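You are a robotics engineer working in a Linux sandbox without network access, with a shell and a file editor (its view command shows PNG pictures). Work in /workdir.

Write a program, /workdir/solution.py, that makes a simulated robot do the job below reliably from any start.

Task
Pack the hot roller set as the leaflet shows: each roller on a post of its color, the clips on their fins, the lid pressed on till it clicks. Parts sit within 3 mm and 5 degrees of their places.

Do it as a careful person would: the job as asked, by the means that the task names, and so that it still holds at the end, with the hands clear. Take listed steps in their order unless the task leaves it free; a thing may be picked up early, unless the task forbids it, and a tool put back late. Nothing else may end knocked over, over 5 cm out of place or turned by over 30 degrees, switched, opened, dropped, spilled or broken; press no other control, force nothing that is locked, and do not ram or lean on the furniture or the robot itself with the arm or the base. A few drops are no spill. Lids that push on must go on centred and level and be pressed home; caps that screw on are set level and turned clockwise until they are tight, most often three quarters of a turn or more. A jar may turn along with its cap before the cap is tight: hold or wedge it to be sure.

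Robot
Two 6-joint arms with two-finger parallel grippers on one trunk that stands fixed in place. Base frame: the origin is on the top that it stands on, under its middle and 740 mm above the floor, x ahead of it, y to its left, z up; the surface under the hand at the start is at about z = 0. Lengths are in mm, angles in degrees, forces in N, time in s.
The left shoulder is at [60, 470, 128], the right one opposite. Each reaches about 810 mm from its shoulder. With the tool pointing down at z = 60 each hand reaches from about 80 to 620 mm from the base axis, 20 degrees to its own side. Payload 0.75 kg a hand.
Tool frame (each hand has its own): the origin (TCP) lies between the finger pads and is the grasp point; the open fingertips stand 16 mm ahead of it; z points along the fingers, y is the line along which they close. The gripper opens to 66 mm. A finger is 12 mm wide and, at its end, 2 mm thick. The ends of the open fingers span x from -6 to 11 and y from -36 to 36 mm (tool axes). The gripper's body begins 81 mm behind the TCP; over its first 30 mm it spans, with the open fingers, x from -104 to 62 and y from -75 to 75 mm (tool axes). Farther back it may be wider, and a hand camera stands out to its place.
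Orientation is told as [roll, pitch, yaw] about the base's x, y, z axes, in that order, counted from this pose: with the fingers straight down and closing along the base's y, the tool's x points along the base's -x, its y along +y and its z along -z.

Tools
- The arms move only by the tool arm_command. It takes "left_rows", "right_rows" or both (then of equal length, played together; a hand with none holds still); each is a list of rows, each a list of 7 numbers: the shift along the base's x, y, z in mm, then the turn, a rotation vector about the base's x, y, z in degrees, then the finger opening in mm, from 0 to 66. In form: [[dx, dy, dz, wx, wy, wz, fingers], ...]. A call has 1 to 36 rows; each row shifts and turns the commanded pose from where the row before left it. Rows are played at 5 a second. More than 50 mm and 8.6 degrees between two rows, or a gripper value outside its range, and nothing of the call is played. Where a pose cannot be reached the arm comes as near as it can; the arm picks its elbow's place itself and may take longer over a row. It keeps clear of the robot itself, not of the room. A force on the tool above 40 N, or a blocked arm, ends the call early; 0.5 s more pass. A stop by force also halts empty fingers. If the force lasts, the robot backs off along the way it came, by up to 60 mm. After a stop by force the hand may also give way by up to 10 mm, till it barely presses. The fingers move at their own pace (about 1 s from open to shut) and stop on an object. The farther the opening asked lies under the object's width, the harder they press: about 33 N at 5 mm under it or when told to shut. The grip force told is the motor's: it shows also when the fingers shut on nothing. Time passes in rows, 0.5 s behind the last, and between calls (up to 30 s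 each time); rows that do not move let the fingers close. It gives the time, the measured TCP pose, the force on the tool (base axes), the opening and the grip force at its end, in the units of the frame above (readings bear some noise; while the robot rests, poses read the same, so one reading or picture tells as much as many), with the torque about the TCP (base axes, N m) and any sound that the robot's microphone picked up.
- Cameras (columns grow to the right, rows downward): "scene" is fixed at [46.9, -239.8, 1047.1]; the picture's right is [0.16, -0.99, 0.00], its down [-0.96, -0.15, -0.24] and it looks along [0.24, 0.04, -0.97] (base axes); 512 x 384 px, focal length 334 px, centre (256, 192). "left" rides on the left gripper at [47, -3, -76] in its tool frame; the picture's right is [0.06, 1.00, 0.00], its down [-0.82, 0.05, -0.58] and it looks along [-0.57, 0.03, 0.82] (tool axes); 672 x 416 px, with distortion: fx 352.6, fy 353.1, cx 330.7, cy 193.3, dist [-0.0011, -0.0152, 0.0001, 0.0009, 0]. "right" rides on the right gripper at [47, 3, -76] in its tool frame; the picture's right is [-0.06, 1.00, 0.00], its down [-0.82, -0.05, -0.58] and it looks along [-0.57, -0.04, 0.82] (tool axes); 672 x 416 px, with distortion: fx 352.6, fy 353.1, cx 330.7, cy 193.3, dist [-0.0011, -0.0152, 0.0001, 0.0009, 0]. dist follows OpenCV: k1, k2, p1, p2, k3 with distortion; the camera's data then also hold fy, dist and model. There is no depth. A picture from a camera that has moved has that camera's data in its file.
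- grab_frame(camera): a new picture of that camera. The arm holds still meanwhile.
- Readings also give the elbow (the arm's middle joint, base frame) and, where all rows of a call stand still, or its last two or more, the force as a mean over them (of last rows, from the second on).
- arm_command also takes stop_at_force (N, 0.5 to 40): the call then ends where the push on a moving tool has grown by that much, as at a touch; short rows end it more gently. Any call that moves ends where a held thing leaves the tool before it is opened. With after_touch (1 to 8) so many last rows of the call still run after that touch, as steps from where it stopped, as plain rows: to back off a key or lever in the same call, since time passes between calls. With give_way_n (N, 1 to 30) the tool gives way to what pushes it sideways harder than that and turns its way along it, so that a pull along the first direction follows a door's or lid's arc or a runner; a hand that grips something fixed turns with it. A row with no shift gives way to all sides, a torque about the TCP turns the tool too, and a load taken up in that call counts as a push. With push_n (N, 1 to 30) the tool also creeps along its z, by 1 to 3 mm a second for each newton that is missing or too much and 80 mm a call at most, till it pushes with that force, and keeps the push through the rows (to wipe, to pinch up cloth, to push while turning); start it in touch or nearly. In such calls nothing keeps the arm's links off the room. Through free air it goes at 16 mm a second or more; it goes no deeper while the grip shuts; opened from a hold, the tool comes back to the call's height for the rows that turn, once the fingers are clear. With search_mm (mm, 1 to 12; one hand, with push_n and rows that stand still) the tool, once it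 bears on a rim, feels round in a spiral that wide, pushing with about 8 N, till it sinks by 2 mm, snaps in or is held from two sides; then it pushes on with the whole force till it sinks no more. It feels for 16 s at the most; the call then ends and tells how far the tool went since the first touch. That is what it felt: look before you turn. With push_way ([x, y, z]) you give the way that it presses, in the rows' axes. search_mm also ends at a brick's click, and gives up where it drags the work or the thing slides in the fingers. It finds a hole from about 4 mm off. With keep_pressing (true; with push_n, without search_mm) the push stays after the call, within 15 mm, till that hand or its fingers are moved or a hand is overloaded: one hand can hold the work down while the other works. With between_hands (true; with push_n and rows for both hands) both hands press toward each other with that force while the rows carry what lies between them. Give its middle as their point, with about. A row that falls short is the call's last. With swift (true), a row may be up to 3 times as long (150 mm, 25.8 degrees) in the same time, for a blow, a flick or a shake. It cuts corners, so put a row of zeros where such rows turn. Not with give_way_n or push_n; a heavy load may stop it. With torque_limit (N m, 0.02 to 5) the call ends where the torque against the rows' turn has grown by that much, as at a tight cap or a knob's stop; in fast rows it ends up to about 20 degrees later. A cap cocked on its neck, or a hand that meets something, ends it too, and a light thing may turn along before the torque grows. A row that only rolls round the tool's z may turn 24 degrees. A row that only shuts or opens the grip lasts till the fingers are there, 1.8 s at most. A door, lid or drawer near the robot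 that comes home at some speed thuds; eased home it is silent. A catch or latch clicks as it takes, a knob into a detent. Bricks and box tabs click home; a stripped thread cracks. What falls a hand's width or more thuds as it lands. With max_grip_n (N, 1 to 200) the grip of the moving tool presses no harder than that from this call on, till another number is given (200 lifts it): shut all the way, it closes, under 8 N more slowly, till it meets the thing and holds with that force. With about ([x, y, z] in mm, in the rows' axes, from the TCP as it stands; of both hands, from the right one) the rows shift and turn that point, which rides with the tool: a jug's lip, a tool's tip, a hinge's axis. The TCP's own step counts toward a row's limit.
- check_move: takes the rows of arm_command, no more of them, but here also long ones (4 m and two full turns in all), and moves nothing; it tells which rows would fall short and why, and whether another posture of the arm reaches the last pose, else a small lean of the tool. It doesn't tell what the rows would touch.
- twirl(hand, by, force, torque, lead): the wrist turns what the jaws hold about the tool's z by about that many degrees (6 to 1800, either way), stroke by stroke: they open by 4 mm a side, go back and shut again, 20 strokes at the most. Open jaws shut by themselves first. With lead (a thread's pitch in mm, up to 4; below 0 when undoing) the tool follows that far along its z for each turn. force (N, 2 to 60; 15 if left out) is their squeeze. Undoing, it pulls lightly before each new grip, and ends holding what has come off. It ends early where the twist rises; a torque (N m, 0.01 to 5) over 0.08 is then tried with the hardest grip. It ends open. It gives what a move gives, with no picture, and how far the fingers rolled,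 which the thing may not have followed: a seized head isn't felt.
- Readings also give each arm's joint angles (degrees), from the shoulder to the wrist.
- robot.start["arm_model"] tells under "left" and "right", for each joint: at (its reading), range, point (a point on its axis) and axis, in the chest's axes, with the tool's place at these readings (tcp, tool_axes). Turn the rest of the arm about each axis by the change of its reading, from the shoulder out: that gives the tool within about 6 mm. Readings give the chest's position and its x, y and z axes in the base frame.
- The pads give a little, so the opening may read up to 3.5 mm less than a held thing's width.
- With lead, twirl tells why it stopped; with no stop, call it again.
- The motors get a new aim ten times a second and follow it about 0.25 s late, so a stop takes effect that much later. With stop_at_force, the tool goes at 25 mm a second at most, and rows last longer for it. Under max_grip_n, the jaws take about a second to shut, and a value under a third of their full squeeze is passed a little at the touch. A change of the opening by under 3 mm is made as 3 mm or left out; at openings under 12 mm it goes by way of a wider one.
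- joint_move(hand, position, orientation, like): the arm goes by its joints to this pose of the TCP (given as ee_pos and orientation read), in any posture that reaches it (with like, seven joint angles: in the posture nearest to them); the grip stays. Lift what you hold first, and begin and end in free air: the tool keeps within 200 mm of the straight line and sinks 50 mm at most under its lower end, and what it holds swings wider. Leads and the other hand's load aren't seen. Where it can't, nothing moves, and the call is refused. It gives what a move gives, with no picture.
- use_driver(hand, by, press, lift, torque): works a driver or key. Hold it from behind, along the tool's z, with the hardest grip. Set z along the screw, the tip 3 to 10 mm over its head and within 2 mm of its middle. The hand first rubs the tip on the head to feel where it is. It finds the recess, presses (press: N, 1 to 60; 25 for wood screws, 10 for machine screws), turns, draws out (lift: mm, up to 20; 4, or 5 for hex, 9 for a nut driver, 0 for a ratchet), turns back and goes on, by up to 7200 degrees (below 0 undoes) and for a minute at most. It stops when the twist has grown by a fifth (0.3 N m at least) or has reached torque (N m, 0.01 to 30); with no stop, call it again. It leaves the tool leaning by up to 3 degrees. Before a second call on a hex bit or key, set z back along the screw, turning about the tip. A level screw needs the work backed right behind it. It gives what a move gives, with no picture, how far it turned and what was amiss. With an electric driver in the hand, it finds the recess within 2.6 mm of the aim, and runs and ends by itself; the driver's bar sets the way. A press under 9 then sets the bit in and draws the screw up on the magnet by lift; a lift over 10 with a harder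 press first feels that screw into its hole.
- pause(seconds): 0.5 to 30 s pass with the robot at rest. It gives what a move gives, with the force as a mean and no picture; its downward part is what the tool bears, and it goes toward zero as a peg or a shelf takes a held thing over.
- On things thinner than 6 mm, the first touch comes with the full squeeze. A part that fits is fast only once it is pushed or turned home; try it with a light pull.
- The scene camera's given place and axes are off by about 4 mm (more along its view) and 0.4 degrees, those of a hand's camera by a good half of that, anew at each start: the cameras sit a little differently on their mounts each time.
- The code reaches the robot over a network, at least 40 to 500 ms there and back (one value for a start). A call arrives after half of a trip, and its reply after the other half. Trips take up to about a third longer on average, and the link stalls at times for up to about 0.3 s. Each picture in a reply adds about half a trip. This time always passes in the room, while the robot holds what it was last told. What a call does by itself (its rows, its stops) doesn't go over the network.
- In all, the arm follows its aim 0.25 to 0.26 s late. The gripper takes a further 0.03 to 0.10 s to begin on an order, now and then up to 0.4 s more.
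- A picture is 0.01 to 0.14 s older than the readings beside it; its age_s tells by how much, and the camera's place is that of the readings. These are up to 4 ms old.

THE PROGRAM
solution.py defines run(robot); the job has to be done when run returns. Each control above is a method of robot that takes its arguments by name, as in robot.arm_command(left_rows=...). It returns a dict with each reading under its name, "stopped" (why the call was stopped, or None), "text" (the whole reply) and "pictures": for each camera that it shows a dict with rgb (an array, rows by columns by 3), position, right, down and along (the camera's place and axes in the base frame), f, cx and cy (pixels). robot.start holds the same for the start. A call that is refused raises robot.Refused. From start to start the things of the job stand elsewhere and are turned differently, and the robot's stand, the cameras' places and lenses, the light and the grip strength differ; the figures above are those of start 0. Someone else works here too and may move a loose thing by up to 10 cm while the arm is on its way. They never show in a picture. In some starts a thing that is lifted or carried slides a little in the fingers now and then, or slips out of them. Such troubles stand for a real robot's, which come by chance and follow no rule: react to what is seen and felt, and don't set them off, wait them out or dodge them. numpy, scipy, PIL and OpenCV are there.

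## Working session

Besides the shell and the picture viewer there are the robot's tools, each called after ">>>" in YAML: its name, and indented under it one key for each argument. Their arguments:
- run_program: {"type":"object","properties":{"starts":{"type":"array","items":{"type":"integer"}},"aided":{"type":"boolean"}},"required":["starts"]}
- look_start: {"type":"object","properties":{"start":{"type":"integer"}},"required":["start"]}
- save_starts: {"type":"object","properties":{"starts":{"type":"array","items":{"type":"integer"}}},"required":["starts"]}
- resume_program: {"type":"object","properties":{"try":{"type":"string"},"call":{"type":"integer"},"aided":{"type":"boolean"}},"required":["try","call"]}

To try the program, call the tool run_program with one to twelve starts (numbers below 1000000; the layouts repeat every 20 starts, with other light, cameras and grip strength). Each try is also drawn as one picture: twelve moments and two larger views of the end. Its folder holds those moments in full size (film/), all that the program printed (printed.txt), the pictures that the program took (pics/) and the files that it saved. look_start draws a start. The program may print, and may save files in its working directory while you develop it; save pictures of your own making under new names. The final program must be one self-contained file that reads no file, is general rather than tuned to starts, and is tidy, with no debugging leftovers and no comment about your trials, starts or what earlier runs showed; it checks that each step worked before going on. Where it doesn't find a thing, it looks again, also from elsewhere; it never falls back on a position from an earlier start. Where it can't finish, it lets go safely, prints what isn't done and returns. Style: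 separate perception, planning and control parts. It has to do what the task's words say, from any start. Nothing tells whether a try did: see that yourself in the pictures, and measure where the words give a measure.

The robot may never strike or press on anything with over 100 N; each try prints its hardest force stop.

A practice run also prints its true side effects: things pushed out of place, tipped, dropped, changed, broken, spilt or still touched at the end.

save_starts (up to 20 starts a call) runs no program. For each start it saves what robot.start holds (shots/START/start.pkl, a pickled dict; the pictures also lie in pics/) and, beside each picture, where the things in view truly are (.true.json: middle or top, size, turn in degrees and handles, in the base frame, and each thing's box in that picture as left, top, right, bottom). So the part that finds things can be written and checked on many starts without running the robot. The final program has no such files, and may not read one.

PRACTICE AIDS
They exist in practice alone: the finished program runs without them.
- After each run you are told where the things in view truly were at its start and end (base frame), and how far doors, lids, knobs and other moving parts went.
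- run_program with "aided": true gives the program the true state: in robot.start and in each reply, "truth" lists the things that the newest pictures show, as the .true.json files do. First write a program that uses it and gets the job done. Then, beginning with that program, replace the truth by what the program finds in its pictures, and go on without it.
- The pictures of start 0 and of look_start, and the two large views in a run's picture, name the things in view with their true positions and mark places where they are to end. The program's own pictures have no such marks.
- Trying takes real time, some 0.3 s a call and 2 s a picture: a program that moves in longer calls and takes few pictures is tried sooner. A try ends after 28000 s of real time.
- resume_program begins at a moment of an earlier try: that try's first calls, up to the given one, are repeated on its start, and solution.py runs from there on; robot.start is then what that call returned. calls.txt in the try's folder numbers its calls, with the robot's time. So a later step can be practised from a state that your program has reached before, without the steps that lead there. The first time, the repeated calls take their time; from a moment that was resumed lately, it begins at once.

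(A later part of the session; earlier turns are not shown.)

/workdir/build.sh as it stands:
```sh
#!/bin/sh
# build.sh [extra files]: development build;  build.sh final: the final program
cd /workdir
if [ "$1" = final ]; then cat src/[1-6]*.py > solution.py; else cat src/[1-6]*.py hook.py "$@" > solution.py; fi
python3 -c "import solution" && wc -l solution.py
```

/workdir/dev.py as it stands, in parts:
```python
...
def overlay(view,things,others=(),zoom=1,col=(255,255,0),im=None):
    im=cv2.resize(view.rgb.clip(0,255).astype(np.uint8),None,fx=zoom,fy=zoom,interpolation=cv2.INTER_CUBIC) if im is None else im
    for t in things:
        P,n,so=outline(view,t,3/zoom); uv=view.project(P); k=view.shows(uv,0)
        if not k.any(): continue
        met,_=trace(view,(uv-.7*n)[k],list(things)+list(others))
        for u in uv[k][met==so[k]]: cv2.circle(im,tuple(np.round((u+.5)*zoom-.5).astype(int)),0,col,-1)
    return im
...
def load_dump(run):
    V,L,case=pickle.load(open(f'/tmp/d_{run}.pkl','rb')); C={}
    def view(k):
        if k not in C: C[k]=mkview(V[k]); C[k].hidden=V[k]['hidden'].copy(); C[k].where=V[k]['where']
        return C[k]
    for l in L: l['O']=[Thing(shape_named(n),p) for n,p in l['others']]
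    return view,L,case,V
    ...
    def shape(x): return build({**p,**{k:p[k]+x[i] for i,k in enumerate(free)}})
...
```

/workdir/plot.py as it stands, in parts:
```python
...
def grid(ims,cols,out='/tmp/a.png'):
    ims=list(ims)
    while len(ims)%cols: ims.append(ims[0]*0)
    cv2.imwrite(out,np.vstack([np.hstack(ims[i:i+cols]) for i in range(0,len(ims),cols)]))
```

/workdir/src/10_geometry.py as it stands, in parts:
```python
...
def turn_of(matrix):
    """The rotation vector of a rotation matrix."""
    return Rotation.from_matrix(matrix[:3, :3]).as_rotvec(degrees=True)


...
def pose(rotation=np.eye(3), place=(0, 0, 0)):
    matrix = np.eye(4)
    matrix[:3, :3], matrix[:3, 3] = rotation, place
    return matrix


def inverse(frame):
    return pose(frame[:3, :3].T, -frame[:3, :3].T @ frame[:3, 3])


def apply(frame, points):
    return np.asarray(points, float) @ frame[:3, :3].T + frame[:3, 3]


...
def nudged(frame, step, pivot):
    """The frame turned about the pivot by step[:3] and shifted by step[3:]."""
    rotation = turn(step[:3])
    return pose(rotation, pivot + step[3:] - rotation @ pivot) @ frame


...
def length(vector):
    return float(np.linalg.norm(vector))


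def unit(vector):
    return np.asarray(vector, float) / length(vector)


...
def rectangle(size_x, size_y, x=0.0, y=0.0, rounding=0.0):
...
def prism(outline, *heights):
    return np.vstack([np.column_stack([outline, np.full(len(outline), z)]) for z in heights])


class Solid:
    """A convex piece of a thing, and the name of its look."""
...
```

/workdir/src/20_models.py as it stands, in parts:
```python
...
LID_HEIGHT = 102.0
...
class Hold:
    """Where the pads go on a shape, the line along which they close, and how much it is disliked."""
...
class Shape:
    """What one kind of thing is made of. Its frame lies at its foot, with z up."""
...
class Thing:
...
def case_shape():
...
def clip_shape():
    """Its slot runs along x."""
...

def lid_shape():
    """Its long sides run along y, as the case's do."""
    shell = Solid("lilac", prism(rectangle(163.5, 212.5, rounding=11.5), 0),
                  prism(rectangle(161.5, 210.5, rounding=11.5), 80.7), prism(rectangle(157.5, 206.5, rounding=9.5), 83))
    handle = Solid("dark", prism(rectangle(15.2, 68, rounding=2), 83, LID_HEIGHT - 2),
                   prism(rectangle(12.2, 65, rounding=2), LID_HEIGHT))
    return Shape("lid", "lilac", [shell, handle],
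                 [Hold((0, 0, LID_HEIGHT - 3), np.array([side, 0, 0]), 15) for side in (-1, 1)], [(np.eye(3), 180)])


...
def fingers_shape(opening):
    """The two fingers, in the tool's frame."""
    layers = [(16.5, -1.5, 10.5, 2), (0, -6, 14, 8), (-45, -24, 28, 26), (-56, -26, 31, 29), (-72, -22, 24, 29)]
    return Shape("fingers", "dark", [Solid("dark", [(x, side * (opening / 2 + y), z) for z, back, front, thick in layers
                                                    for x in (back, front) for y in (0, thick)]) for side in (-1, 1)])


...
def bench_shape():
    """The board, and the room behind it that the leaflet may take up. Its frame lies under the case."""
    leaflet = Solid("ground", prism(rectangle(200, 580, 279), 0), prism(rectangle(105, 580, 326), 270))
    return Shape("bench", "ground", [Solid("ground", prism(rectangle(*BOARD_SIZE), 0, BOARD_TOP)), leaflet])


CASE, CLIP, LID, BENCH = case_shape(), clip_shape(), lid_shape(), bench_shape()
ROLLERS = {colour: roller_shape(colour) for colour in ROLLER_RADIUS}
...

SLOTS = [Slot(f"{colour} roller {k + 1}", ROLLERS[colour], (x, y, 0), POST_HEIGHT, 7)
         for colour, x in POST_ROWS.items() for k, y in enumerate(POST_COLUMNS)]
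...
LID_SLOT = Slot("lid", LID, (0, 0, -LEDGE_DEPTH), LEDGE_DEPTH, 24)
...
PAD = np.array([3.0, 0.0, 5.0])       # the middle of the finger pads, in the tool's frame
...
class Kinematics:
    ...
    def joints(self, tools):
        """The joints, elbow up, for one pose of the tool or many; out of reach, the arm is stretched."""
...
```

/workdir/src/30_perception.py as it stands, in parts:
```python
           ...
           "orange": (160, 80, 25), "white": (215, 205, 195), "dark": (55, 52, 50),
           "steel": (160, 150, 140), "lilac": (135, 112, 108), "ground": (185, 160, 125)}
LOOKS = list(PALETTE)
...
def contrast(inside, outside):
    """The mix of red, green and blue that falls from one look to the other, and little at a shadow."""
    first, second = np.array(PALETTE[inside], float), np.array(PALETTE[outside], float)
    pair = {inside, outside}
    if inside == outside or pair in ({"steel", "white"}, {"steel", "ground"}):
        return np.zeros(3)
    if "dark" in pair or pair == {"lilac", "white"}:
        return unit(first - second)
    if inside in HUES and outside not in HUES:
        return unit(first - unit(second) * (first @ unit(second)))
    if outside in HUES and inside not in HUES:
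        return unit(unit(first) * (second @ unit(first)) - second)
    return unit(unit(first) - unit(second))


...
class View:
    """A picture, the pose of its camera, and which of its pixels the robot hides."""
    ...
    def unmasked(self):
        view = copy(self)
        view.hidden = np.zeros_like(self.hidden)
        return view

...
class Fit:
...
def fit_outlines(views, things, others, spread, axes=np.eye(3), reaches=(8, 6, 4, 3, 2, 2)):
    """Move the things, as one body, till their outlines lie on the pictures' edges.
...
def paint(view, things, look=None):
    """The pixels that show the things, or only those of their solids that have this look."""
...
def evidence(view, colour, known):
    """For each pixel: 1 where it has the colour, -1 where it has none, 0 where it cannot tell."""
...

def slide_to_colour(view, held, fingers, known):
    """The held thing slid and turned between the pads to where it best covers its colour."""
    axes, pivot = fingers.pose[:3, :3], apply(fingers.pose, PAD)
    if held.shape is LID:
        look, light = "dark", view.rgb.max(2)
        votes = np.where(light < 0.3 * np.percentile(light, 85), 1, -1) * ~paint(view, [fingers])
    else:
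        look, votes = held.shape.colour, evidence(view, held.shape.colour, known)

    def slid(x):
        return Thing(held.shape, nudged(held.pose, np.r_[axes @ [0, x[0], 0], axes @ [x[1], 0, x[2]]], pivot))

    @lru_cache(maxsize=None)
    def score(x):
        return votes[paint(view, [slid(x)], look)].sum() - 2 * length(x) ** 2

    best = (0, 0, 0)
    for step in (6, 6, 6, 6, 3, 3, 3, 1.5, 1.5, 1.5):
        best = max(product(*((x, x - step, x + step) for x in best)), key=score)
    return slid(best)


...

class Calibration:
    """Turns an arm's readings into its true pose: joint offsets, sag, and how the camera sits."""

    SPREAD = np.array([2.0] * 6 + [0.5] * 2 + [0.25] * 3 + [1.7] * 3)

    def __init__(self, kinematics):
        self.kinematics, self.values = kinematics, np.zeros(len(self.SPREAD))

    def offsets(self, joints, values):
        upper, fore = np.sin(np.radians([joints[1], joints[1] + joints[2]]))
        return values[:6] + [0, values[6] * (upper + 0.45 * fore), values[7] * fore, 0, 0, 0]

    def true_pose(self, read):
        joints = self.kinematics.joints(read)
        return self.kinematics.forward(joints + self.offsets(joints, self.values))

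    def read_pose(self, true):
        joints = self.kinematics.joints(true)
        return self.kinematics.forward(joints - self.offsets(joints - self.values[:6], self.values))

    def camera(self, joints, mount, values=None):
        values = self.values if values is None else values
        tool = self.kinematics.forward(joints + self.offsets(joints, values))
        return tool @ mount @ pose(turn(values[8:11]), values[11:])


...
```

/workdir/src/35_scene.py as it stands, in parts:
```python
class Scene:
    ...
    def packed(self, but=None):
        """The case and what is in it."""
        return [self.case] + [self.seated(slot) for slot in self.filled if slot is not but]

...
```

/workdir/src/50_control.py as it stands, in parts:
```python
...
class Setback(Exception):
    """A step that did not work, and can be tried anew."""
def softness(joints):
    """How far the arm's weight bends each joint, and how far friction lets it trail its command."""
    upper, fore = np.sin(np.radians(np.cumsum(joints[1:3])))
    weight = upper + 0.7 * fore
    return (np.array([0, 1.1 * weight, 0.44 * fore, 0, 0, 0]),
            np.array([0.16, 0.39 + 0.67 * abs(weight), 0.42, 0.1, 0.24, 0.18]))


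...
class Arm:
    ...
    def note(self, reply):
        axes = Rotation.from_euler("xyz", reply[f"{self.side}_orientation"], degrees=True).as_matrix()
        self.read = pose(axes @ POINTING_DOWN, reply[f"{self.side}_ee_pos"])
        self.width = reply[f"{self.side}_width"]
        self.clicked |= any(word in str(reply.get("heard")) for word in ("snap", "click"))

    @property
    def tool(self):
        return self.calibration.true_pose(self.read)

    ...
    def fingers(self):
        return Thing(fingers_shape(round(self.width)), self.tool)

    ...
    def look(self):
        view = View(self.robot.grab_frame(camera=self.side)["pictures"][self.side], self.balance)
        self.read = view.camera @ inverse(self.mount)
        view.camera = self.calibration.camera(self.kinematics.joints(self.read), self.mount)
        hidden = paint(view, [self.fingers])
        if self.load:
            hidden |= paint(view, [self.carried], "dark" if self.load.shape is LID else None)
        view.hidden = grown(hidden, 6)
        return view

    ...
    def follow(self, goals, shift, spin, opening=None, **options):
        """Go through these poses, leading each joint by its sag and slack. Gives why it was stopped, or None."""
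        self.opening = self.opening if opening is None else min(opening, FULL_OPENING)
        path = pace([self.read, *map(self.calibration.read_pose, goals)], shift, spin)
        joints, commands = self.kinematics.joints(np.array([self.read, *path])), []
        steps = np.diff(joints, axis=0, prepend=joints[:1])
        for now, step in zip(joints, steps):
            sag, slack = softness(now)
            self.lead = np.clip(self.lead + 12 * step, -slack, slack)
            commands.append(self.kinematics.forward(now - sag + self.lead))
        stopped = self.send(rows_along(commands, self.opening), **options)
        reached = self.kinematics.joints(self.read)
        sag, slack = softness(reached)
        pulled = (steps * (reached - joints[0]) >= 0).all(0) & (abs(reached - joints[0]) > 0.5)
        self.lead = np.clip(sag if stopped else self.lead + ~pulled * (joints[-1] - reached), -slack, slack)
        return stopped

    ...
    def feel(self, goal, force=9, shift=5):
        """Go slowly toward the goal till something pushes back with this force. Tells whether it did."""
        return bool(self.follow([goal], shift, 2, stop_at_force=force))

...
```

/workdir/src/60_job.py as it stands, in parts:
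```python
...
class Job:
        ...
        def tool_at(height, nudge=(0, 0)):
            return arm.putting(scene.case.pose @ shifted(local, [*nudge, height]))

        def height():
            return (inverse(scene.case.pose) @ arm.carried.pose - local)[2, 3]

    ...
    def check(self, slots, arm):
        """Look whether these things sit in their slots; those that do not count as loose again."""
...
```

```bash
cd /workdir && cat src/60_job.py; cat hook.py; cat /tmp/dev2.py; cat /tmp/l2.py
```

```text
# ==================================================================================================
# The job
# ==================================================================================================

CALIBRATION_LOOKS = ((-40, 15, 290), (0, 0, 230), (35, 25, 260), (0, 30, 370), (0, 35, 230), (25, 5, 220))
NEAR_PLACES = ((-150, -60), (20, -200), (20, -340), (-150, -250))
FAR_PLACES = ((-60, -470), (100, -450), (120, -150), (0, 0), (-280, -200), (-280, -40), (-280, 120), (-150, 250),
              (100, 130), (0, 400))
LID_PLACES = ((0, 260), (-100, 260), (0, 380), (0, 130), (0, 0), (-140, 100), (0, -200))
NUDGES = ((0, 0), (0, 0), (2, 0), (-2, 0), (0, 2), (0, -2))


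class Job:
    def __init__(self, robot):
        self.left, self.right = self.arms = Arm(robot, "left"), Arm(robot, "right")
        self.shoulders = [arm.kinematics.shoulder for arm in self.arms]
        self.scene, self.active = None, None

    # ---- Looking ---------------------------------------------------------------------------------

    def other(self, arm):
        return self.left if arm is self.right else self.right

    def obstacles(self, but=None):
        return Obstacles(self.scene.things(but), self.scene.bench)

    def park(self, arm):
        rest = pose(tool_axes(0, 0), [*arm.kinematics.shoulder[:2] + [240, 0], 260])
        arm.travel(pose(arm.tool[:3, :3], rest[:3, 3]) if arm.load else rest)

    def use(self, arm):
        """Give the bench to this arm."""
        if arm is not self.active:
            self.park(self.other(arm))
            self.active = arm

    def look_at(self, arm, point, distance, swing=0, lean=10):
        tool = plan_view(arm, point, distance, self.obstacles(), swing, lean)
        if tool is None:
            raise Setback(f"the {arm.side} hand cannot look there")
        self.use(arm)
        arm.travel(tool, FULL_OPENING)
        return arm.look()

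    def look_over(self, x, y, distance):
        """Look down at this place, given from the middle of the board, with the hand of its side."""
        point = self.scene.bench.pose[:3, 3] + [x, y, 35]
        return self.look_at(self.left if point[1] > 70 else self.right, point, distance, 0, 0)

    def find_case(self):
        for arm, y in ((self.left, 60), (self.right, -60), (self.left, 220), (self.right, -220)):
            self.scene = Scene(self.shoulders, pose(place=[360, y, BOARD_TOP + DECK_HEIGHT]))
            case, share = search_case(self.look_at(arm, self.scene.case.middle, 380))
            if share > 0.25:
                self.scene = Scene(self.shoulders, case)
                return
        raise Setback("the case is nowhere to be seen")

    def calibrate(self):
        """Look at the case from several postures of each arm, to learn how their readings are off."""
        sightings = []
        for arm, way in ((self.left, -1), (self.right, 1)):
            for swing, lean, distance in CALIBRATION_LOOKS:
                view = self.look_at(arm, self.scene.case.middle + 20 * UP, distance, way * swing, lean)
                case = Thing(CASE, align_colours(view, [self.scene.case], 70) @ self.scene.case.pose)
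                fit = fit_outlines([view], [case], [], (4, 4, 4, 20, 20, 20), reaches=(10, 8, 6, 4, 3, 2, 2))
                if fit.share > 0.6 and fit.edges > 250:
                    case.pose = fit.motion @ case.pose
                    arm.balance = arm.balance * white_balance(view, case)
                    sightings.append(sighting(arm.calibration, arm.kinematics.joints(arm.read), arm.mount,
                                              view, case.pose, fit))
            if sum(seen.calibration is arm.calibration for seen in sightings) < 4:
                raise Setback(f"the {arm.side} camera does not show the case well")
        case, misfits = calibrate(sightings, self.scene.case.pose)
        self.scene = Scene(self.shoulders, case)
        if (misfits > 4).sum() > 1:
            raise Setback("the views of the case do not agree")

    def refind_case(self, arm):
        """Look for a case that has been moved."""
        for distance, swing in ((330, 0), (400, 25), (400, -25)):
            if self.scene.locate_case(self.look_at(arm, self.scene.case.middle, distance, swing)):
                return
        raise Setback("the case is nowhere to be seen")

    def seek(self, shape):
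        """Look at one place after another where such a thing may be; yields after each look."""
        for x, y in LID_PLACES if shape is LID else NEAR_PLACES + FAR_PLACES:
            self.update(shape, [self.look_over(x, y, 370)])
            yield

    def update(self, shape, views):
        (self.scene.update_lid if shape is LID else self.scene.update)(views)

    def survey(self):
        """Get to know the case, the arms' errors, the parts and the lid."""
        for last in (False, False, True):
            try:
                self.find_case()
                self.calibrate()
                break
            except Setback:
                if last:
                    raise
        for x, y in NEAR_PLACES:
            self.scene.update([self.look_over(x, y, 380)])
        any(self.scene.loose_of(LID) for _ in self.seek(LID))

    # ---- Taking ----------------------------------------------------------------------------------

    def choose(self, slot):
        """The easiest next step toward filling the slot."""
        for _ in chain([None], self.seek(slot.shape)):
            plan = cheapest(*(plan_step(thing, slot, self.scene, self.arms) for thing in self.scene.loose_of(slot.shape)))
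            if plan:
                return plan
        raise Setback(f"no {slot.shape.name} is within reach")

    def inspect(self, plan, slot):
        """Look at the thing from afar and from close by, and plan again by what is seen."""
        arm, scene = plan.arm, self.scene
        views = [self.look_at(arm, plan.thing.middle, 200 + slot.shape.radius, lean=5)]
        for close in (False, True):
            if close:
                arm.travel(plan_close_view((plan.thing.pose @ plan.grip)[:3, :3], plan.thing.middle, self.obstacles()))
                views.append(arm.look())
            self.update(slot.shape, views)
            near = [thing for thing in scene.loose_of(slot.shape)
                    if length(thing.middle - plan.thing.middle) < (20 if close else 60)]
            if not near:
                raise Setback(f"the {slot.shape.name} is no longer where it was")
            thing = min(near, key=lambda thing: length(thing.middle - plan.thing.middle))
            scene.refine(thing, views)
            plan = plan_step(thing, slot, scene, [arm])
            if not plan:
                raise Setback(f"the {slot.shape.name} cannot be taken as it lies")
        return plan

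    def pick(self, plan):
        arm, thing = plan.arm, plan.thing
        tool = thing.pose @ plan.grip
        around = [other.highest for other in self.scene.things() if length(other.middle - thing.middle) < 90]
        clear = max(around) + 12 - lowest_point(tool)
        if length((arm.tool - tool)[:2, 3]) > 130:
            arm.travel(lifted(tool))
        opening = self.obstacles(thing).opening(tool, plan.width)
        arm.go(raised(tool, clear + 25), raised(tool, clear + 8), opening=opening, shift=35)
        if not self.scene.confirm(thing, arm.look()):
            raise Setback(f"the {thing.shape.name} is no longer where it was")
        tool = thing.pose @ plan.grip
        arm.go(raised(tool, clear))
        for height in (8, 0, 0, 0):
            if length(arm.miss(tool, PAD) * [1, 1, 0.5]) > 1.7 and arm.feel(raised(tool, height)):
                if arm.miss(tool, PAD)[2] < -6:
                    raise Setback(f"something is in the way of taking the {thing.shape.name}")
                break
        arm.load_width = plan.width
        arm.grip(0)
        if abs(arm.width - plan.width + 2) > 5:
            raise Setback(f"the fingers missed the {thing.shape.name}")
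        arm.load = Thing(thing.shape, centred(inverse(arm.tool) @ thing.pose, plan.grip))
        self.scene.loose.remove(thing)

    def measure_load(self, arm):
        """See how the thing sits in the hand. Gives the view."""
        view = arm.look()
        held, share = fit_held(view, arm.carried, arm.fingers, self.scene.packed())
        arm.load.pose = inverse(arm.tool) @ held.pose
        if share < 0.3:
            raise Setback(f"the {held.shape.name} does not show well in the hand")
        return view

    # ---- Putting ---------------------------------------------------------------------------------

    def release(self, arm):
        """Open the fingers as far as there is room, and draw them up."""
        arm.load, opening = None, self.obstacles().opening(arm.tool, max(arm.load_width, arm.width))
        arm.grip(opening)
        arm.go(raised(arm.tool, np.clip(TRAVEL_HEIGHT + 15 - lowest_point(arm.tool), 20, 50)), shift=20)

    def seat(self, arm, slot, goal):
        """Lower the held thing into its slot and press it home; where it catches, try again a little aside."""
        scene, local = self.scene, inverse(self.scene.case.pose) @ goal

        def tool_at(height, nudge=(0, 0)):
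            return arm.putting(scene.case.pose @ shifted(local, [*nudge, height]))

        def height():
            return (inverse(scene.case.pose) @ arm.carried.pose - local)[2, 3]

        top, arm.clicked = max(TRAVEL_HEIGHT - goal[2, 3], slot.entry + 40), False
        for nudge in NUDGES:
            arm.go(tool_at(top + 8), tool_at(top - 8), shift=35)
            arm.feel(tool_at(slot.entry + 24, nudge))
            if not scene.confirm_case(self.measure_load(arm)):
                raise Setback("the case is no longer where it was")
            for step in (15, 8, 5):
                aim = tool_at(slot.entry + step, nudge)
                if step > 5 or length(arm.miss(aim, arm.load.pose[:3, 3])[:2]) > 1:
                    arm.feel(aim)
            for _ in range(3):
                before = height()
                arm.feel(tool_at(-12 - slot.force, nudge), slot.force, 4)
                if arm.clicked if slot is LID_SLOT else height() < 3.5:
                    return
                if height() > before - 2 or abs(height() - slot.entry) < 3:
                    break
            print(slot.name, "caught", round(height(), 1))
            arm.go(raised(arm.tool, slot.entry + 15 - height()))
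        raise Setback(f"the {slot.shape.name} does not go home")

    def insert(self, arm, slot, goal):
        """Put the held thing in its slot."""
        scene = self.scene
        arm.travel(plan_hover(arm.putting(goal), arm.load, scene.case.middle))
        if not scene.locate_case(self.measure_load(arm)):
            self.refind_case(self.other(arm))
            self.use(arm)
        goal = plan_placing(arm, slot_goals(scene.case, slot), self.obstacles())
        if goal is None:
            raise Setback(f"the {slot.shape.name} cannot be put in as it sits in the hand")
        arm.travel(lifted(arm.putting(goal), arm.load, TRAVEL_HEIGHT + 8))
        self.seat(arm, slot, goal)
        self.release(arm)
        scene.filled.append(slot)
        self.check([slot], arm)

    def check(self, slots, arm):
        """Look whether these things sit in their slots; those that do not count as loose again."""
        scene = self.scene
        middle = np.mean([scene.seated(slot).middle for slot in slots], axis=0)
        for swing in (0, 35, -35):
            view = self.look_at(arm, middle, 190 + slots[0].shape.radius + 3 * len(slots), swing)
            if scene.locate_case(view):
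                slots = [slot for slot in slots if not scene.sits_right(slot, view)]
            if not slots:
                return
            print("doubt", [slot.name for slot in slots])
        scene.filled = [slot for slot in scene.filled if slot not in slots]
        scene.loose += [scene.seated(slot) for slot in slots]
        self.update(slots[0].shape, [view])
        raise Setback(f"the {slots[0].shape.name} does not sit right")

    def set_down(self, arm, goal):
        """Set the held thing down on the bench."""
        scene, thing = self.scene, Thing(arm.load.shape, goal)
        arm.travel(plan_hover(arm.putting(goal), arm.load, thing.middle))
        scene.update([self.measure_load(arm)])
        if room_at(thing.middle, thing.shape, scene.things()) < 0:
            raise Setback(f"the place for the {thing.shape.name} is taken")
        arm.travel(arm.putting(raised(goal, 75)))
        arm.go(arm.putting(raised(goal, 30)))
        self.measure_load(arm)
        arm.feel(arm.putting(raised(goal, 12)))
        arm.feel(arm.putting(raised(goal, -12)), 5, 3)
        self.release(arm)
        scene.loose.append(thing)

    def free_hand(self):
        """After a setback: set down what a hand still holds, or look where it has fallen."""
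        scene = self.scene
        for arm in self.arms:
            if arm.holding:
                shape = arm.load.shape
                self.use(arm)
                arm.go(lifted(arm.tool, arm.load))
                spots = scene.lid_spots() if shape is LID else scene.shared_spots() + scene.spare_spots()
                spots = free_spots(arm.carried, spots, scene.things(), 12)
                goals = (plan_placing(arm, resting_goals(shape, spots, [rest]), self.obstacles()) for rest, _ in shape.rests)
                goal = next((goal for goal in goals if goal is not None), None)
                if goal is None:
                    raise Setback(f"there is no room to set the {shape.name} down")
                self.set_down(arm, goal)
            elif not arm.opening:
                fallen = arm.load and arm.carried
                self.release(arm)
                if fallen:
                    self.update(fallen.shape, [self.look_at(arm, np.r_[fallen.middle[:2], 30], 380, 0, 0)])

    def fill(self, slot):
        """Get a thing of the right kind into the slot, in as many steps and tries as it takes."""
        for _ in range(12):
            try:
                self.free_hand()
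                if slot in self.scene.filled:
                    return
                plan = self.inspect(self.choose(slot), slot)
                self.pick(plan)
                if plan.slot:
                    self.insert(plan.arm, slot, plan.goal)
                else:
                    self.set_down(plan.arm, plan.goal)
            except Setback as setback:
                print(f"{slot.name}: {setback}")

    def missing(self, slots):
        return [slot for slot in slots if not self.scene or slot not in self.scene.filled]

    def do(self):
        self.survey()
        for _ in range(3):
            for slot in self.missing(SLOTS):
                self.fill(slot)
            if self.missing(SLOTS):
                return
            try:
                self.check(SLOTS, self.left)
            except Setback as setback:
                print(f"On a last look, {setback}")
            else:
                return self.fill(LID_SLOT)

    def finish(self):
        """Let go of everything, take the hands away and tell what is not done."""
        for step in (self.free_hand, *(partial(self.park, arm) for arm in self.arms)):
            try:
                step()
            except Setback as setback:
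                print(setback)
        missing = self.missing(SLOTS + [LID_SLOT])
        print("Not in place: " + ", ".join(slot.name for slot in missing) if missing else "The set is packed and shut.")


def run(robot):
    job = Job(robot)
    try:
        job.do()
    except (Setback, robot.Refused) as reason:
        print(f"Cannot go on: {reason}")
    job.finish()


# ---- development hook (not part of the final program) ----
import pickle, time, traceback


class Recorder:
    def __init__(self, robot):
        self.robot, self.start, self.log, self.Refused, self.t = robot, robot.start, [], robot.Refused, 0.0

    def __getattr__(self, name):
        def call(**args):
            try:
                reply = getattr(self.robot, name)(**args)
            except self.robot.Refused as e:
                self.log.append((name, args, {"refused": str(e)}))
                raise
            kept = dict(reply)
            kept["pictures"] = {c: dict(p, rgb=cv2.imencode(".png", p["rgb"])[1]) for c, p in reply.get("pictures", {}).items()}
            self.log.append((name, args, kept))
            self.t = reply.get("time", self.t)
            return reply
        return call


_run = run


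def run(robot):
    rec = Recorder(robot)
    try:
        DEV(rec) if "DEV" in globals() else _run(rec)
    except Exception:
        print(traceback.format_exc()[-700:])
    finally:
        pickle.dump((robot.start, rec.log), open("log.pkl", "wb"))
        print("calls", len(rec.log), "t", rec.t, "cpu", round(time.process_time()))

def DEV(robot):
    global SLOTS
    SLOTS = [SLOTS[0], SLOTS[6], SLOTS[9]]
    _run(robot)
exec(open('/workdir/dev.py').read())
LOOKS.append('clear'); C=np.zeros((len(LOOKS),len(LOOKS),3)); C[:-1,:-1]=CONTRASTS; C[-1,:]=unit([0.25,0.75,-0.8]); CONTRASTS=C
def build(p):
    handle=Solid("dark",prism(rectangle(p['hw'],p['hl'],rounding=2),p['h0'],p['h1']-2),prism(rectangle(p['hw']-3,p['hl']-3,rounding=2),p['h1']))
    return Shape('lid','lilac',[handle,Solid('clear',prism(rectangle(p['mx'],p['my'],rounding=p['mr']),0,.2))])
P0=dict(hw=15.2,hl=68,h0=83,h1=102,mx=157.5,my=207,mr=9)
S=[]
for run in ['009_start101','009_start102','009_start105','009_start108','010_start101','010_start102','010_start103','010_start104','011_start101','011_start104','011_start106','011_start107']:
    view,L,case,V=load_dump(run)
    LL=[l for l in L if l['name']=='lid' and ('measure_load' in l['where'] or (run[:3]=='009' and l['where']=='close_lid'))]
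    kk=lambda l:l['views'][-1]
    load=inverse(view(kk(LL[0])).tool)@LL[0]['before']
    for k in sorted({kk(l) for l in LL})[:2]:
        v=view(k).unmasked(); F=Thing(fingers_shape(round(v.width)),v.tool); v.run=run; v.load=load
        S.append(([v],v.tool@load,[F],(3,1,1,3,3,3)))
if __name__=='__main__':
    q,T,Y=joint_fit(S,build,P0,['mx','my','hl','hw','h0'],reaches=(8,6,4,3,2),prior=2)
    for s,t,y in zip(S,T,Y): v=s[0][0]; d=inverse(s[1])@t.pose; print(v.run[:3],v.run[-3:],v.k,'lean',round(float(leans(v.tool))),turn_of(d).round(1),d[:3,3].round(1))
    grid([np.ascontiguousarray(overlay(S[i][0][0],[T[i]],S[i][2])[::-1,::-1,::-1][150:]) for i in(16,17,18,19,20,21)],2)
```

```bash
cd /workdir && python3 - <<'EOF'
import re
def sub(path, old, new, count=1):
    s=open(path).read()
    assert old in s, (path, old)
    open(path,'w').write(s.replace(old,new,count))
# control
sub('src/50_control.py','''        sag, slack = softness(reached)
''','''        _, slack = softness(reached)
''')
sub('src/50_control.py','''self.lead = np.clip(sag if stopped else self.lead + ~pulled * (joints[-1] - reached), -slack, slack)''',
'''self.lead = np.clip(0 if stopped else self.lead + ~pulled * (joints[-1] - reached), -slack, slack)''')
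sub('src/50_control.py','''        self.width = reply[f"{self.side}_width"]
        self.clicked |= any(word in str(reply.get("heard")) for word in ("snap", "click"))
''','''        self.width = reply[f"{self.side}_width"]
        self.listen(reply)

    def listen(self, reply):
        self.clicked |= any(word in str(reply.get("heard")) for word in ("snap", "click"))
''')
sub('src/50_control.py','''        view = View(self.robot.grab_frame(camera=self.side)["pictures"][self.side], self.balance)
''','''        reply = self.robot.grab_frame(camera=self.side)
        self.listen(reply)
        view = View(reply["pictures"][self.side], self.balance)
''')
# models
sub('src/20_models.py','''    handle = Solid("dark", prism(rectangle(15.2, 68, rounding=2), 83, LID_HEIGHT - 2),
                   prism(rectangle(12.2, 65, rounding=2), LID_HEIGHT))
    return Shape("lid", "lilac", [shell, handle],
                 [Hold((0, 0, LID_HEIGHT - 3), np.array([side, 0, 0]), 15) for side in (-1, 1)], [(np.eye(3), 180)])
''','''    return Shape("lid", "lilac", [shell, lid_handle(83)],
                 [Hold((0, 0, LID_HEIGHT - 3), np.array([side, 0, 0]), 15) for side in (-1, 1)], [(np.eye(3), 180)])


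def held_lid_shape():
    """The lid as the hand that holds it sees it: its handle and, through its clear top, its mouth."""
    return Shape("lid", "dark", [Solid("clear", prism(rectangle(160.6, 210.5, rounding=9), 0, 0.2)), lid_handle(85.2)])
''')
sub('src/20_models.py','''def lid_shape():
''','''def lid_handle(foot):
    return Solid("dark", prism(rectangle(15.4, 67.7, rounding=2), foot, LID_HEIGHT - 2),
                 prism(rectangle(12.4, 64.7, rounding=2), LID_HEIGHT))


def lid_shape():
''')
sub('src/20_models.py','CASE, CLIP, LID, BENCH = case_shape(), clip_shape(), lid_shape(), bench_shape()','CASE, CLIP, LID, HELD_LID, BENCH = case_shape(), clip_shape(), lid_shape(), held_lid_shape(), bench_shape()')
sub('src/20_models.py','POST_HEIGHT, 7)','POST_HEIGHT, 10)')
# perception
sub('src/30_perception.py','''"steel": (160, 150, 140), "lilac": (135, 112, 108), "ground": (185, 160, 125)}''','''"steel": (160, 150, 140), "lilac": (135, 112, 108), "clear": (135, 112, 108), "ground": (185, 160, 125)}''')
sub('src/30_perception.py','''    if "dark" in pair or pair == {"lilac", "white"}:''','''    if inside == "clear":
        return unit([0.25, 0.75, -0.8])
    if "dark" in pair or pair == {"lilac", "white"}:''')
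s=open('src/30_perception.py').read()
a=s.index('def slide_to_colour'); b=s.index('class Calibration')
s=s[:a]+'''def slid(held, fingers, angle, ahead=0.0, along=0.0):
    """The held thing turned and shifted between the pads."""
    axes, pivot = fingers.pose[:3, :3], apply(fingers.pose, PAD)
    return Thing(held.shape, nudged(held.pose, np.r_[axes @ [0, angle, 0], axes @ [ahead, 0, along]], pivot))


def slide_to_colour(view, held, fingers, known):
    """The turn and shift between the pads with which the held thing best covers its colour."""
    if held.shape is HELD_LID:
        light = view.rgb.max(2)
        votes = np.where(light < 0.3 * np.percentile(light, 85), 1, -1) * ~paint(view, [fingers])
    else:
        votes = evidence(view, held.shape.colour, known)

    @lru_cache(maxsize=None)
    def score(slide):
        return votes[paint(view, [slid(held, fingers, *slide)], held.shape.colour)].sum() - 2 * length(slide) ** 2

    best = (0, 0, 0)
    for step in (6, 6, 6, 6, 3, 3, 3, 1.5, 1.5, 1.5):
        best = max(product(*((x, x - step, x + step) for x in best)), key=score)
    return best


def fit_held(view, held, fingers, known):
    """The pose of the held thing as the hand's camera shows it, and the share of its outline that was found."""
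    view, axes, others = view.unmasked(), fingers.pose[:3, :3], known + [fingers]
    if held.shape is LID:
        held, others = Thing(HELD_LID, held.pose), [fingers]

    def fitted(start, spread):
        return fit_outlines([view], [start], others, spread, axes, (10, 8, 6, 4, 3, 2)), start

    stayed = fitted(held, (0.3, 0.2, 0.5, 1, 1, 1))
    start = slid(held, fingers, *slide_to_colour(view, held, fingers, known))
    swings = (0, -4, 4, -8, 8) if held.shape is HELD_LID else (0,)
    moved = max((fitted(slid(start, fingers, swing), (0.5, 3, 1, 3, 1, 3)) for swing in swings), key=lambda each: each[0].edges)
    fit, start = moved if moved[0].edges > 1.15 * stayed[0].edges else stayed
    return fit.motion @ start.pose, fit.share


'''+s[b:]
open('src/30_perception.py','w').write(s)
# job
sub('src/60_job.py','''        held, share = fit_held(view, arm.carried, arm.fingers, self.scene.packed())
        arm.load.pose = inverse(arm.tool) @ held.pose
        if share < 0.3:
            raise Setback(f"the {held.shape.name} does not show well in the hand")''','''        seen, share = fit_held(view, arm.carried, arm.fingers, self.scene.packed())
        arm.load.pose = inverse(arm.tool) @ seen
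        if share < 0.3:
            raise Setback(f"the {arm.load.shape.name} does not show well in the hand")''')
sub('src/60_job.py','''            for _ in range(3):
                before = height()
                arm.feel(tool_at(-12 - slot.force, nudge), slot.force, 4)
                if arm.clicked if slot is LID_SLOT else height() < 3.5:
                    return
                if height() > before - 2 or abs(height() - slot.entry) < 3:
                    break
''','''            for force in (slot.force, slot.force + 8):
                arm.feel(tool_at(-10 - 1.6 * force, nudge), force, 4)
                if arm.clicked if slot is LID_SLOT else height() < 3.5:
                    return
                if slot is not LID_SLOT and height() > slot.entry - 3:
                    break
''')
sub('src/60_job.py','''        self.check([slot], arm)
''','''        if slot is not LID_SLOT:
            self.check([slot], arm)
''')
EOF
./build.sh && cat dev.py | head -60 && cat > /tmp/l3.py <<'EOF'
exec(open('/workdir/dev.py').read())
import time
rng=np.random.default_rng(0)
for run in ['009_start101','009_start105','010_start102','010_start103','011_start101','011_start104','011_start106','011_start107']:
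    view,L,case,V=load_dump(run)
    LL=[l for l in L if l['name']=='lid' and ('measure_load' in l['where'] or (run[:3]=='009' and l['where']=='close_lid'))]
    kk=lambda l:l['views'][-1]
    load=inverse(view(kk(LL[0])).tool)@LL[0]['before']
    for k in sorted({kk(l) for l in LL})[:2]:
        v=view(k); F=Thing(fingers_shape(round(v.width)),v.tool)
        t0=time.time(); P,sh=fit_held(v,Thing(LID,v.tool@load),F,[]); dt=time.time()-t0
        out=[]
        for sl in [(0,0,-6),(6,0,-3),(-6,0,-3),(12,3,-3),(-12,-3,-3),(0,8,0),(20,0,-4)]:
            Q,s2=fit_held(v,slid(Thing(LID,P),F,*sl),F,[])
            d=inverse(P)@Q; out.append('%.1f/%.1f(%.2f)'%(length(d[:3,3]),length(turn_of(d)),s2))
        d=inverse(v.tool@load)@P
        print(run[-3:],k,'%.2f %.1fs'%(sh,dt),d[:3,3].round(1),' '.join(out))
EOF
python3 /tmp/l3.py
```

```text
1770 solution.py
import glob,pickle,sys
for _f in sorted(glob.glob('/workdir/src/[1-6]*.py')): exec(compile(open(_f).read(),_f,'exec'))
sys.path.insert(0,'/workdir')
from plot import *
np.set_printoptions(precision=2,suppress=True,linewidth=200)
def read_pose_of(r,h): return pose(Rotation.from_euler('xyz',r[h+'_orientation'],degrees=True).as_matrix()@POINTING_DOWN,r[h+'_ee_pos'])
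def overlay(view,things,others=(),zoom=1,col=(255,255,0),im=None):
    im=cv2.resize(view.rgb.clip(0,255).astype(np.uint8),None,fx=zoom,fy=zoom,interpolation=cv2.INTER_CUBIC) if im is None else im
    for t in things:
        P,n,so=outline(view,t,3/zoom); uv=view.project(P); k=view.shows(uv,0)
        if not k.any(): continue
        met,_=trace(view,(uv-.7*n)[k],list(things)+list(others))
        for u in uv[k][met==so[k]]: cv2.circle(im,tuple(np.round((u+.5)*zoom-.5).astype(int)),0,col,-1)
    return im
def old_run(run):
    """calibrated views of an exploration run"""
    log=pickle.load(open(f'/workdir/runs/{run}/log.pkl','rb')); st=log[0][1]
    cal={h:Calibration(Kinematics(st['arm_model'][h],st['chest position'])) for h in('left','right')}
    V=[]
    for tag,h,T,r,g in log[1:]:
        if g is None: continue
        c=list(g['pictures'])[0]; v=View(g['pictures'][c]); v.tag=tag; v.hand=c; v.r=r
        Tt=read_pose_of(r,c); v.q=cal[c].kinematics.joints(Tt); v.mount=inverse(Tt)@v.camera; v.cal=cal[c]
        v.hidden=grown(paint(v,[Thing(fingers_shape(round(r[c+'_width'])),Tt)]),6); V.append(v)
    S=[];case=None
    for v in V:
        if v.tag!='cal': continue
        if case is None: case,sc=search_case(v); print('search',case[:3,3],heading(case[:3,0]),sc)
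        c=Thing(CASE,case); c.pose=align_colours(v,[c])@c.pose
        f=fit_outlines([v],[c],[],[4,4,4,20,20,20],reaches=(10,8,6,4,3,2,2)); c.pose=f.motion@c.pose
        S.append(sighting(v.cal,v.q,v.mount,v,c.pose,f)); print(f.edges,round(f.share,2),end=' | ')
    case,mis=calibrate(S,case); print('\ncase',case[:3,3],heading(case[:3,0]),mis)
    for v in V: v.camera=v.cal.camera(v.q,v.mount)
    return V,Thing(CASE,case),st,cal
import json
def truth_things(n):
    out=[]
    seen=set()
    for f in sorted(glob.glob(f'/workdir/shots/{n%20}/pics/*.true.json')):
        for t in json.load(open(f))['things']:
            k=(t['name'],tuple(t['centre']))
            if k in seen: continue
            seen.add(k); c=np.array(t['centre'],float)
            sh={'large hot roller':ROLLERS['teal'],'medium hot roller':ROLLERS['purple'],'small hot roller':ROLLERS['pink'],'roller clip':CLIP,'roller case lid':LID}.get(t['name'])
            if sh is None: continue
            th=Thing(sh,pose(about_z(t['yaw']+90),c-sh.middle)); th.t=t; out.append(th)
    return out
def crop(view,thing,things,size=260,others=(),draw=True):
    uv=view.project(apply(thing.pose,thing.shape.points)); c=(uv.min(0)+uv.max(0))/2; half=(uv.max(0)-uv.min(0)).max()*.65+4; z=size/2/half
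    M=np.array([[z,0,size/2-z*c[0]],[0,z,size/2-z*c[1]]]); im=cv2.warpAffine(view.rgb,M,(size,size),flags=cv2.INTER_CUBIC).clip(0,255); im=(255*(im/255)**.75).astype(np.uint8)
    for t in (things if draw else []):
        P,n,so=outline(view,t,5/z); u=view.project(P); k=view.shows(u,0)
        if not k.any(): continue
        met,_=trace(view,(u-.7*n)[k],list(things)+list(others))
        for p in u[k][met==so[k]]: cv2.circle(im,tuple(np.round(p*z+M[:,2]).astype(int)),0,(255,255,0),-1)
    return np.ascontiguousarray(im[::-1,::-1,::-1])
def hull_dist(px,corners):
    h=cv2.convexHull(corners.astype(np.float32))[:,0].astype(float); s=np.roll(h,-1,0)-h; L=np.linalg.norm(s,axis=1); k=L>1e-4; n=s[k,::-1]*[1,-1]/L[k,None]
    return ((px[:,None]-h[k])*n).sum(2).max(1)
def fit_shape(views,build,p,free,T0,others=(),reaches=(4,3,3,2,2),cam=.4,prior=3.):
101 340 0.65 0.2s [-1.  -1.3  0.4] 3.2/0.3(0.64) 1.3/0.3(0.67) 20.6/6.0(0.49) 1.5/0.3(0.67) 99.3/23.3(0.23) 2.9/0.3(0.64) 38.3/0.6(0.34)
101 344 0.51 0.1s [ -7.3  -6.3 -11.7] 2.7/0.5(0.49) 0.9/0.7(0.54) 0.9/0.9(0.55) 22.1/4.2(0.50) 82.6/19.1(0.22) 1.0/1.0(0.55) 26.9/5.3(0.46)
105 125 0.59 0.1s [-1.   0.6  1. ] 4.8/0.1(0.59) 21.2/7.5(0.56) 24.3/6.1(0.55) 20.8/7.3(0.57) 24.1/6.2(0.55) 4.0/0.1(0.58) 86.0/20.0(0.27)
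105 129 0.44 0.1s [ 0.8 -0.3  1.4] 5.7/0.4(0.46) 31.4/2.8(0.64) 20.6/5.7(0.25) 26.2/3.0(0.57) 47.3/10.2(0.31) 47.2/10.2(0.31) 26.1/3.1(0.58)
102 144 0.91 0.2s [0.7 0.2 1.6] 0.5/0.2(0.91) 0.3/0.2(0.91) 0.4/0.2(0.92) 0.2/0.1(0.92) 0.4/0.2(0.91) 0.1/0.1(0.91) 1.0/0.5(0.92)
102 147 0.84 0.2s [0.8 0.5 1.7] 0.5/0.2(0.80) 0.0/0.0(0.83) 0.1/0.0(0.84) 0.0/0.0(0.83) 0.1/0.1(0.84) 0.1/0.0(0.84) 0.1/0.1(0.84)
103 156 0.69 0.1s [ 0.8 -0.4 -2.9] 0.7/0.4(0.70) 11.4/6.0(0.44) 5.2/1.3(0.65) 22.7/12.1(0.44) 5.4/1.3(0.65) 2.2/0.1(0.67) 31.1/22.5(0.52)
103 159 0.77 0.1s [ 0.9 -0.8 -3.1] 0.5/0.3(0.77) 12.0/5.9(0.37) 5.0/1.4(0.69) 24.2/18.5(0.68) 4.9/1.4(0.67) 2.1/0.0(0.67) 27.1/19.4(0.55)
101 127 0.84 0.1s [0.1 1.3 0.8] 2.3/0.4(0.85) 12.6/5.9(0.52) 7.8/5.9(0.53) 24.3/12.9(0.69) 1.4/0.6(0.88) 3.8/0.1(0.79) 25.2/13.5(0.69)
101 131 0.87 0.2s [0.2 1.5 0.8] 1.6/0.3(0.90) 12.2/5.8(0.49) 8.1/6.0(0.51) 22.3/12.0(0.52) 19.2/12.1(0.51) 7.5/0.1(0.60) 36.5/20.0(0.48)
104 145 0.89 0.2s [ 0.9 -0.6  0.6] 1.1/0.1(0.89) 0.4/0.4(0.92) 0.7/0.5(0.91) 0.2/0.3(0.90) 0.7/0.5(0.91) 0.2/0.3(0.91) 0.4/0.4(0.92)
104 149 0.81 0.1s [ 1.  -0.3  0.8] 0.3/0.4(0.85) 0.3/0.3(0.85) 0.4/0.4(0.85) 0.4/0.4(0.86) 0.4/0.4(0.85) 7.0/0.1(0.81) 0.6/0.5(0.85)
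106 167 0.86 0.2s [-0.8  1.1  1.2] 1.3/0.3(0.89) 5.7/2.4(0.66) 8.9/6.1(0.56) 16.7/8.9(0.59) 0.6/0.6(0.92) 6.7/0.1(0.58) 17.2/9.2(0.60)
106 171 0.78 0.1s [-0.5  1.1  1.2] 0.9/0.3(0.89) 11.4/5.9(0.45) 9.3/6.1(0.56) 30.3/21.1(0.63) 4.4/1.9(0.61) 6.8/0.2(0.49) 30.8/19.5(0.51)
107 147 0.88 0.1s [-0.2  1.5  1.6] 1.6/0.2(0.87) 11.9/5.9(0.44) 9.0/6.1(0.58) 12.4/6.5(0.52) 0.8/0.2(0.91) 1.7/0.2(0.78) 23.0/12.9(0.62)
107 151 0.86 0.1s [-0.2  1.5  1.5] 1.3/0.2(0.87) 0.2/1.7(0.62) 1.6/0.7(0.72) 9.0/5.0(0.53) 3.4/1.7(0.61) 6.1/0.1(0.56) 18.7/12.8(0.47)/workdir/solution.py:91: RuntimeWarning: invalid value encountered in divide
  return np.asarray(vector, float) / length(vector)
/workdir/src/10_geometry.py:91: RuntimeWarning: invalid value encountered in divide
  return np.asarray(vector, float) / length(vector)
```

```bash
cd /workdir && cat > /tmp/l4.py <<'EOF'
exec(open('/workdir/dev.py').read())
ims=[]
for run,j in [('009_start101',1),('009_start105',0),('010_start103',0),('011_start101',0),('011_start106',1),('011_start107',0)]:
    view,L,case,V=load_dump(run)
    LL=[l for l in L if l['name']=='lid' and ('measure_load' in l['where'] or (run[:3]=='009' and l['where']=='close_lid'))]
    kk=lambda l:l['views'][-1]
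    load=inverse(view(kk(LL[0])).tool)@LL[0]['before']
    k=sorted({kk(l) for l in LL})[j]
    v=view(k); F=Thing(fingers_shape(round(v.width)),v.tool)
    P,sh=fit_held(v,Thing(LID,v.tool@load),F,[])
    im=overlay(v.unmasked(),[Thing(HELD_LID,P)],[F])
    ims.append(np.ascontiguousarray(im[::-1,::-1,::-1]))
grid(ims,2)
EOF
python3 /tmp/l4.py 2>/dev/null; cat plot.py | head -20
```

```text
import numpy as np, cv2
def scatter(x,y,c=None,s=None,title='',size=(270,220),xl=None,yl=None):
    im=np.full((size[1],size[0],3),255,np.uint8); x=np.asarray(x,float);y=np.asarray(y,float)
    xl=xl or (x.min()-1e-3,x.max()+1e-3); yl=yl or (y.min()-1e-3,y.max()+1e-3)
    f=lambda a,b:(int(10+(a-xl[0])/(xl[1]-xl[0])*(size[0]-20)),int(size[1]-10-(b-yl[0])/(yl[1]-yl[0])*(size[1]-35)))
    cv2.line(im,f(0,yl[0]),f(0,yl[1]),(200,200,200));cv2.line(im,f(xl[0],0),f(xl[1],0),(200,200,200))
    for i in range(len(x)):
        k=0 if c is None else float(np.clip(c[i],-1,1)); col=(int(127-127*k),int(150*(1-abs(k))),int(127+127*k))
        cv2.circle(im,f(x[i],y[i]),2 if s is None else int(s[i]),col,-1)
    cv2.putText(im,f'{title} x[{xl[0]:.1f},{xl[1]:.1f}] y[{yl[0]:.1f},{yl[1]:.1f}]',(2,12),0,.38,(0,0,0)); im[0]=im[:,0]=0
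    return im
def grid(ims,cols,out='/tmp/a.png'):
    ims=list(ims)
    while len(ims)%cols: ims.append(ims[0]*0)
    cv2.imwrite(out,np.vstack([np.hstack(ims[i:i+cols]) for i in range(0,len(ims),cols)]))
```

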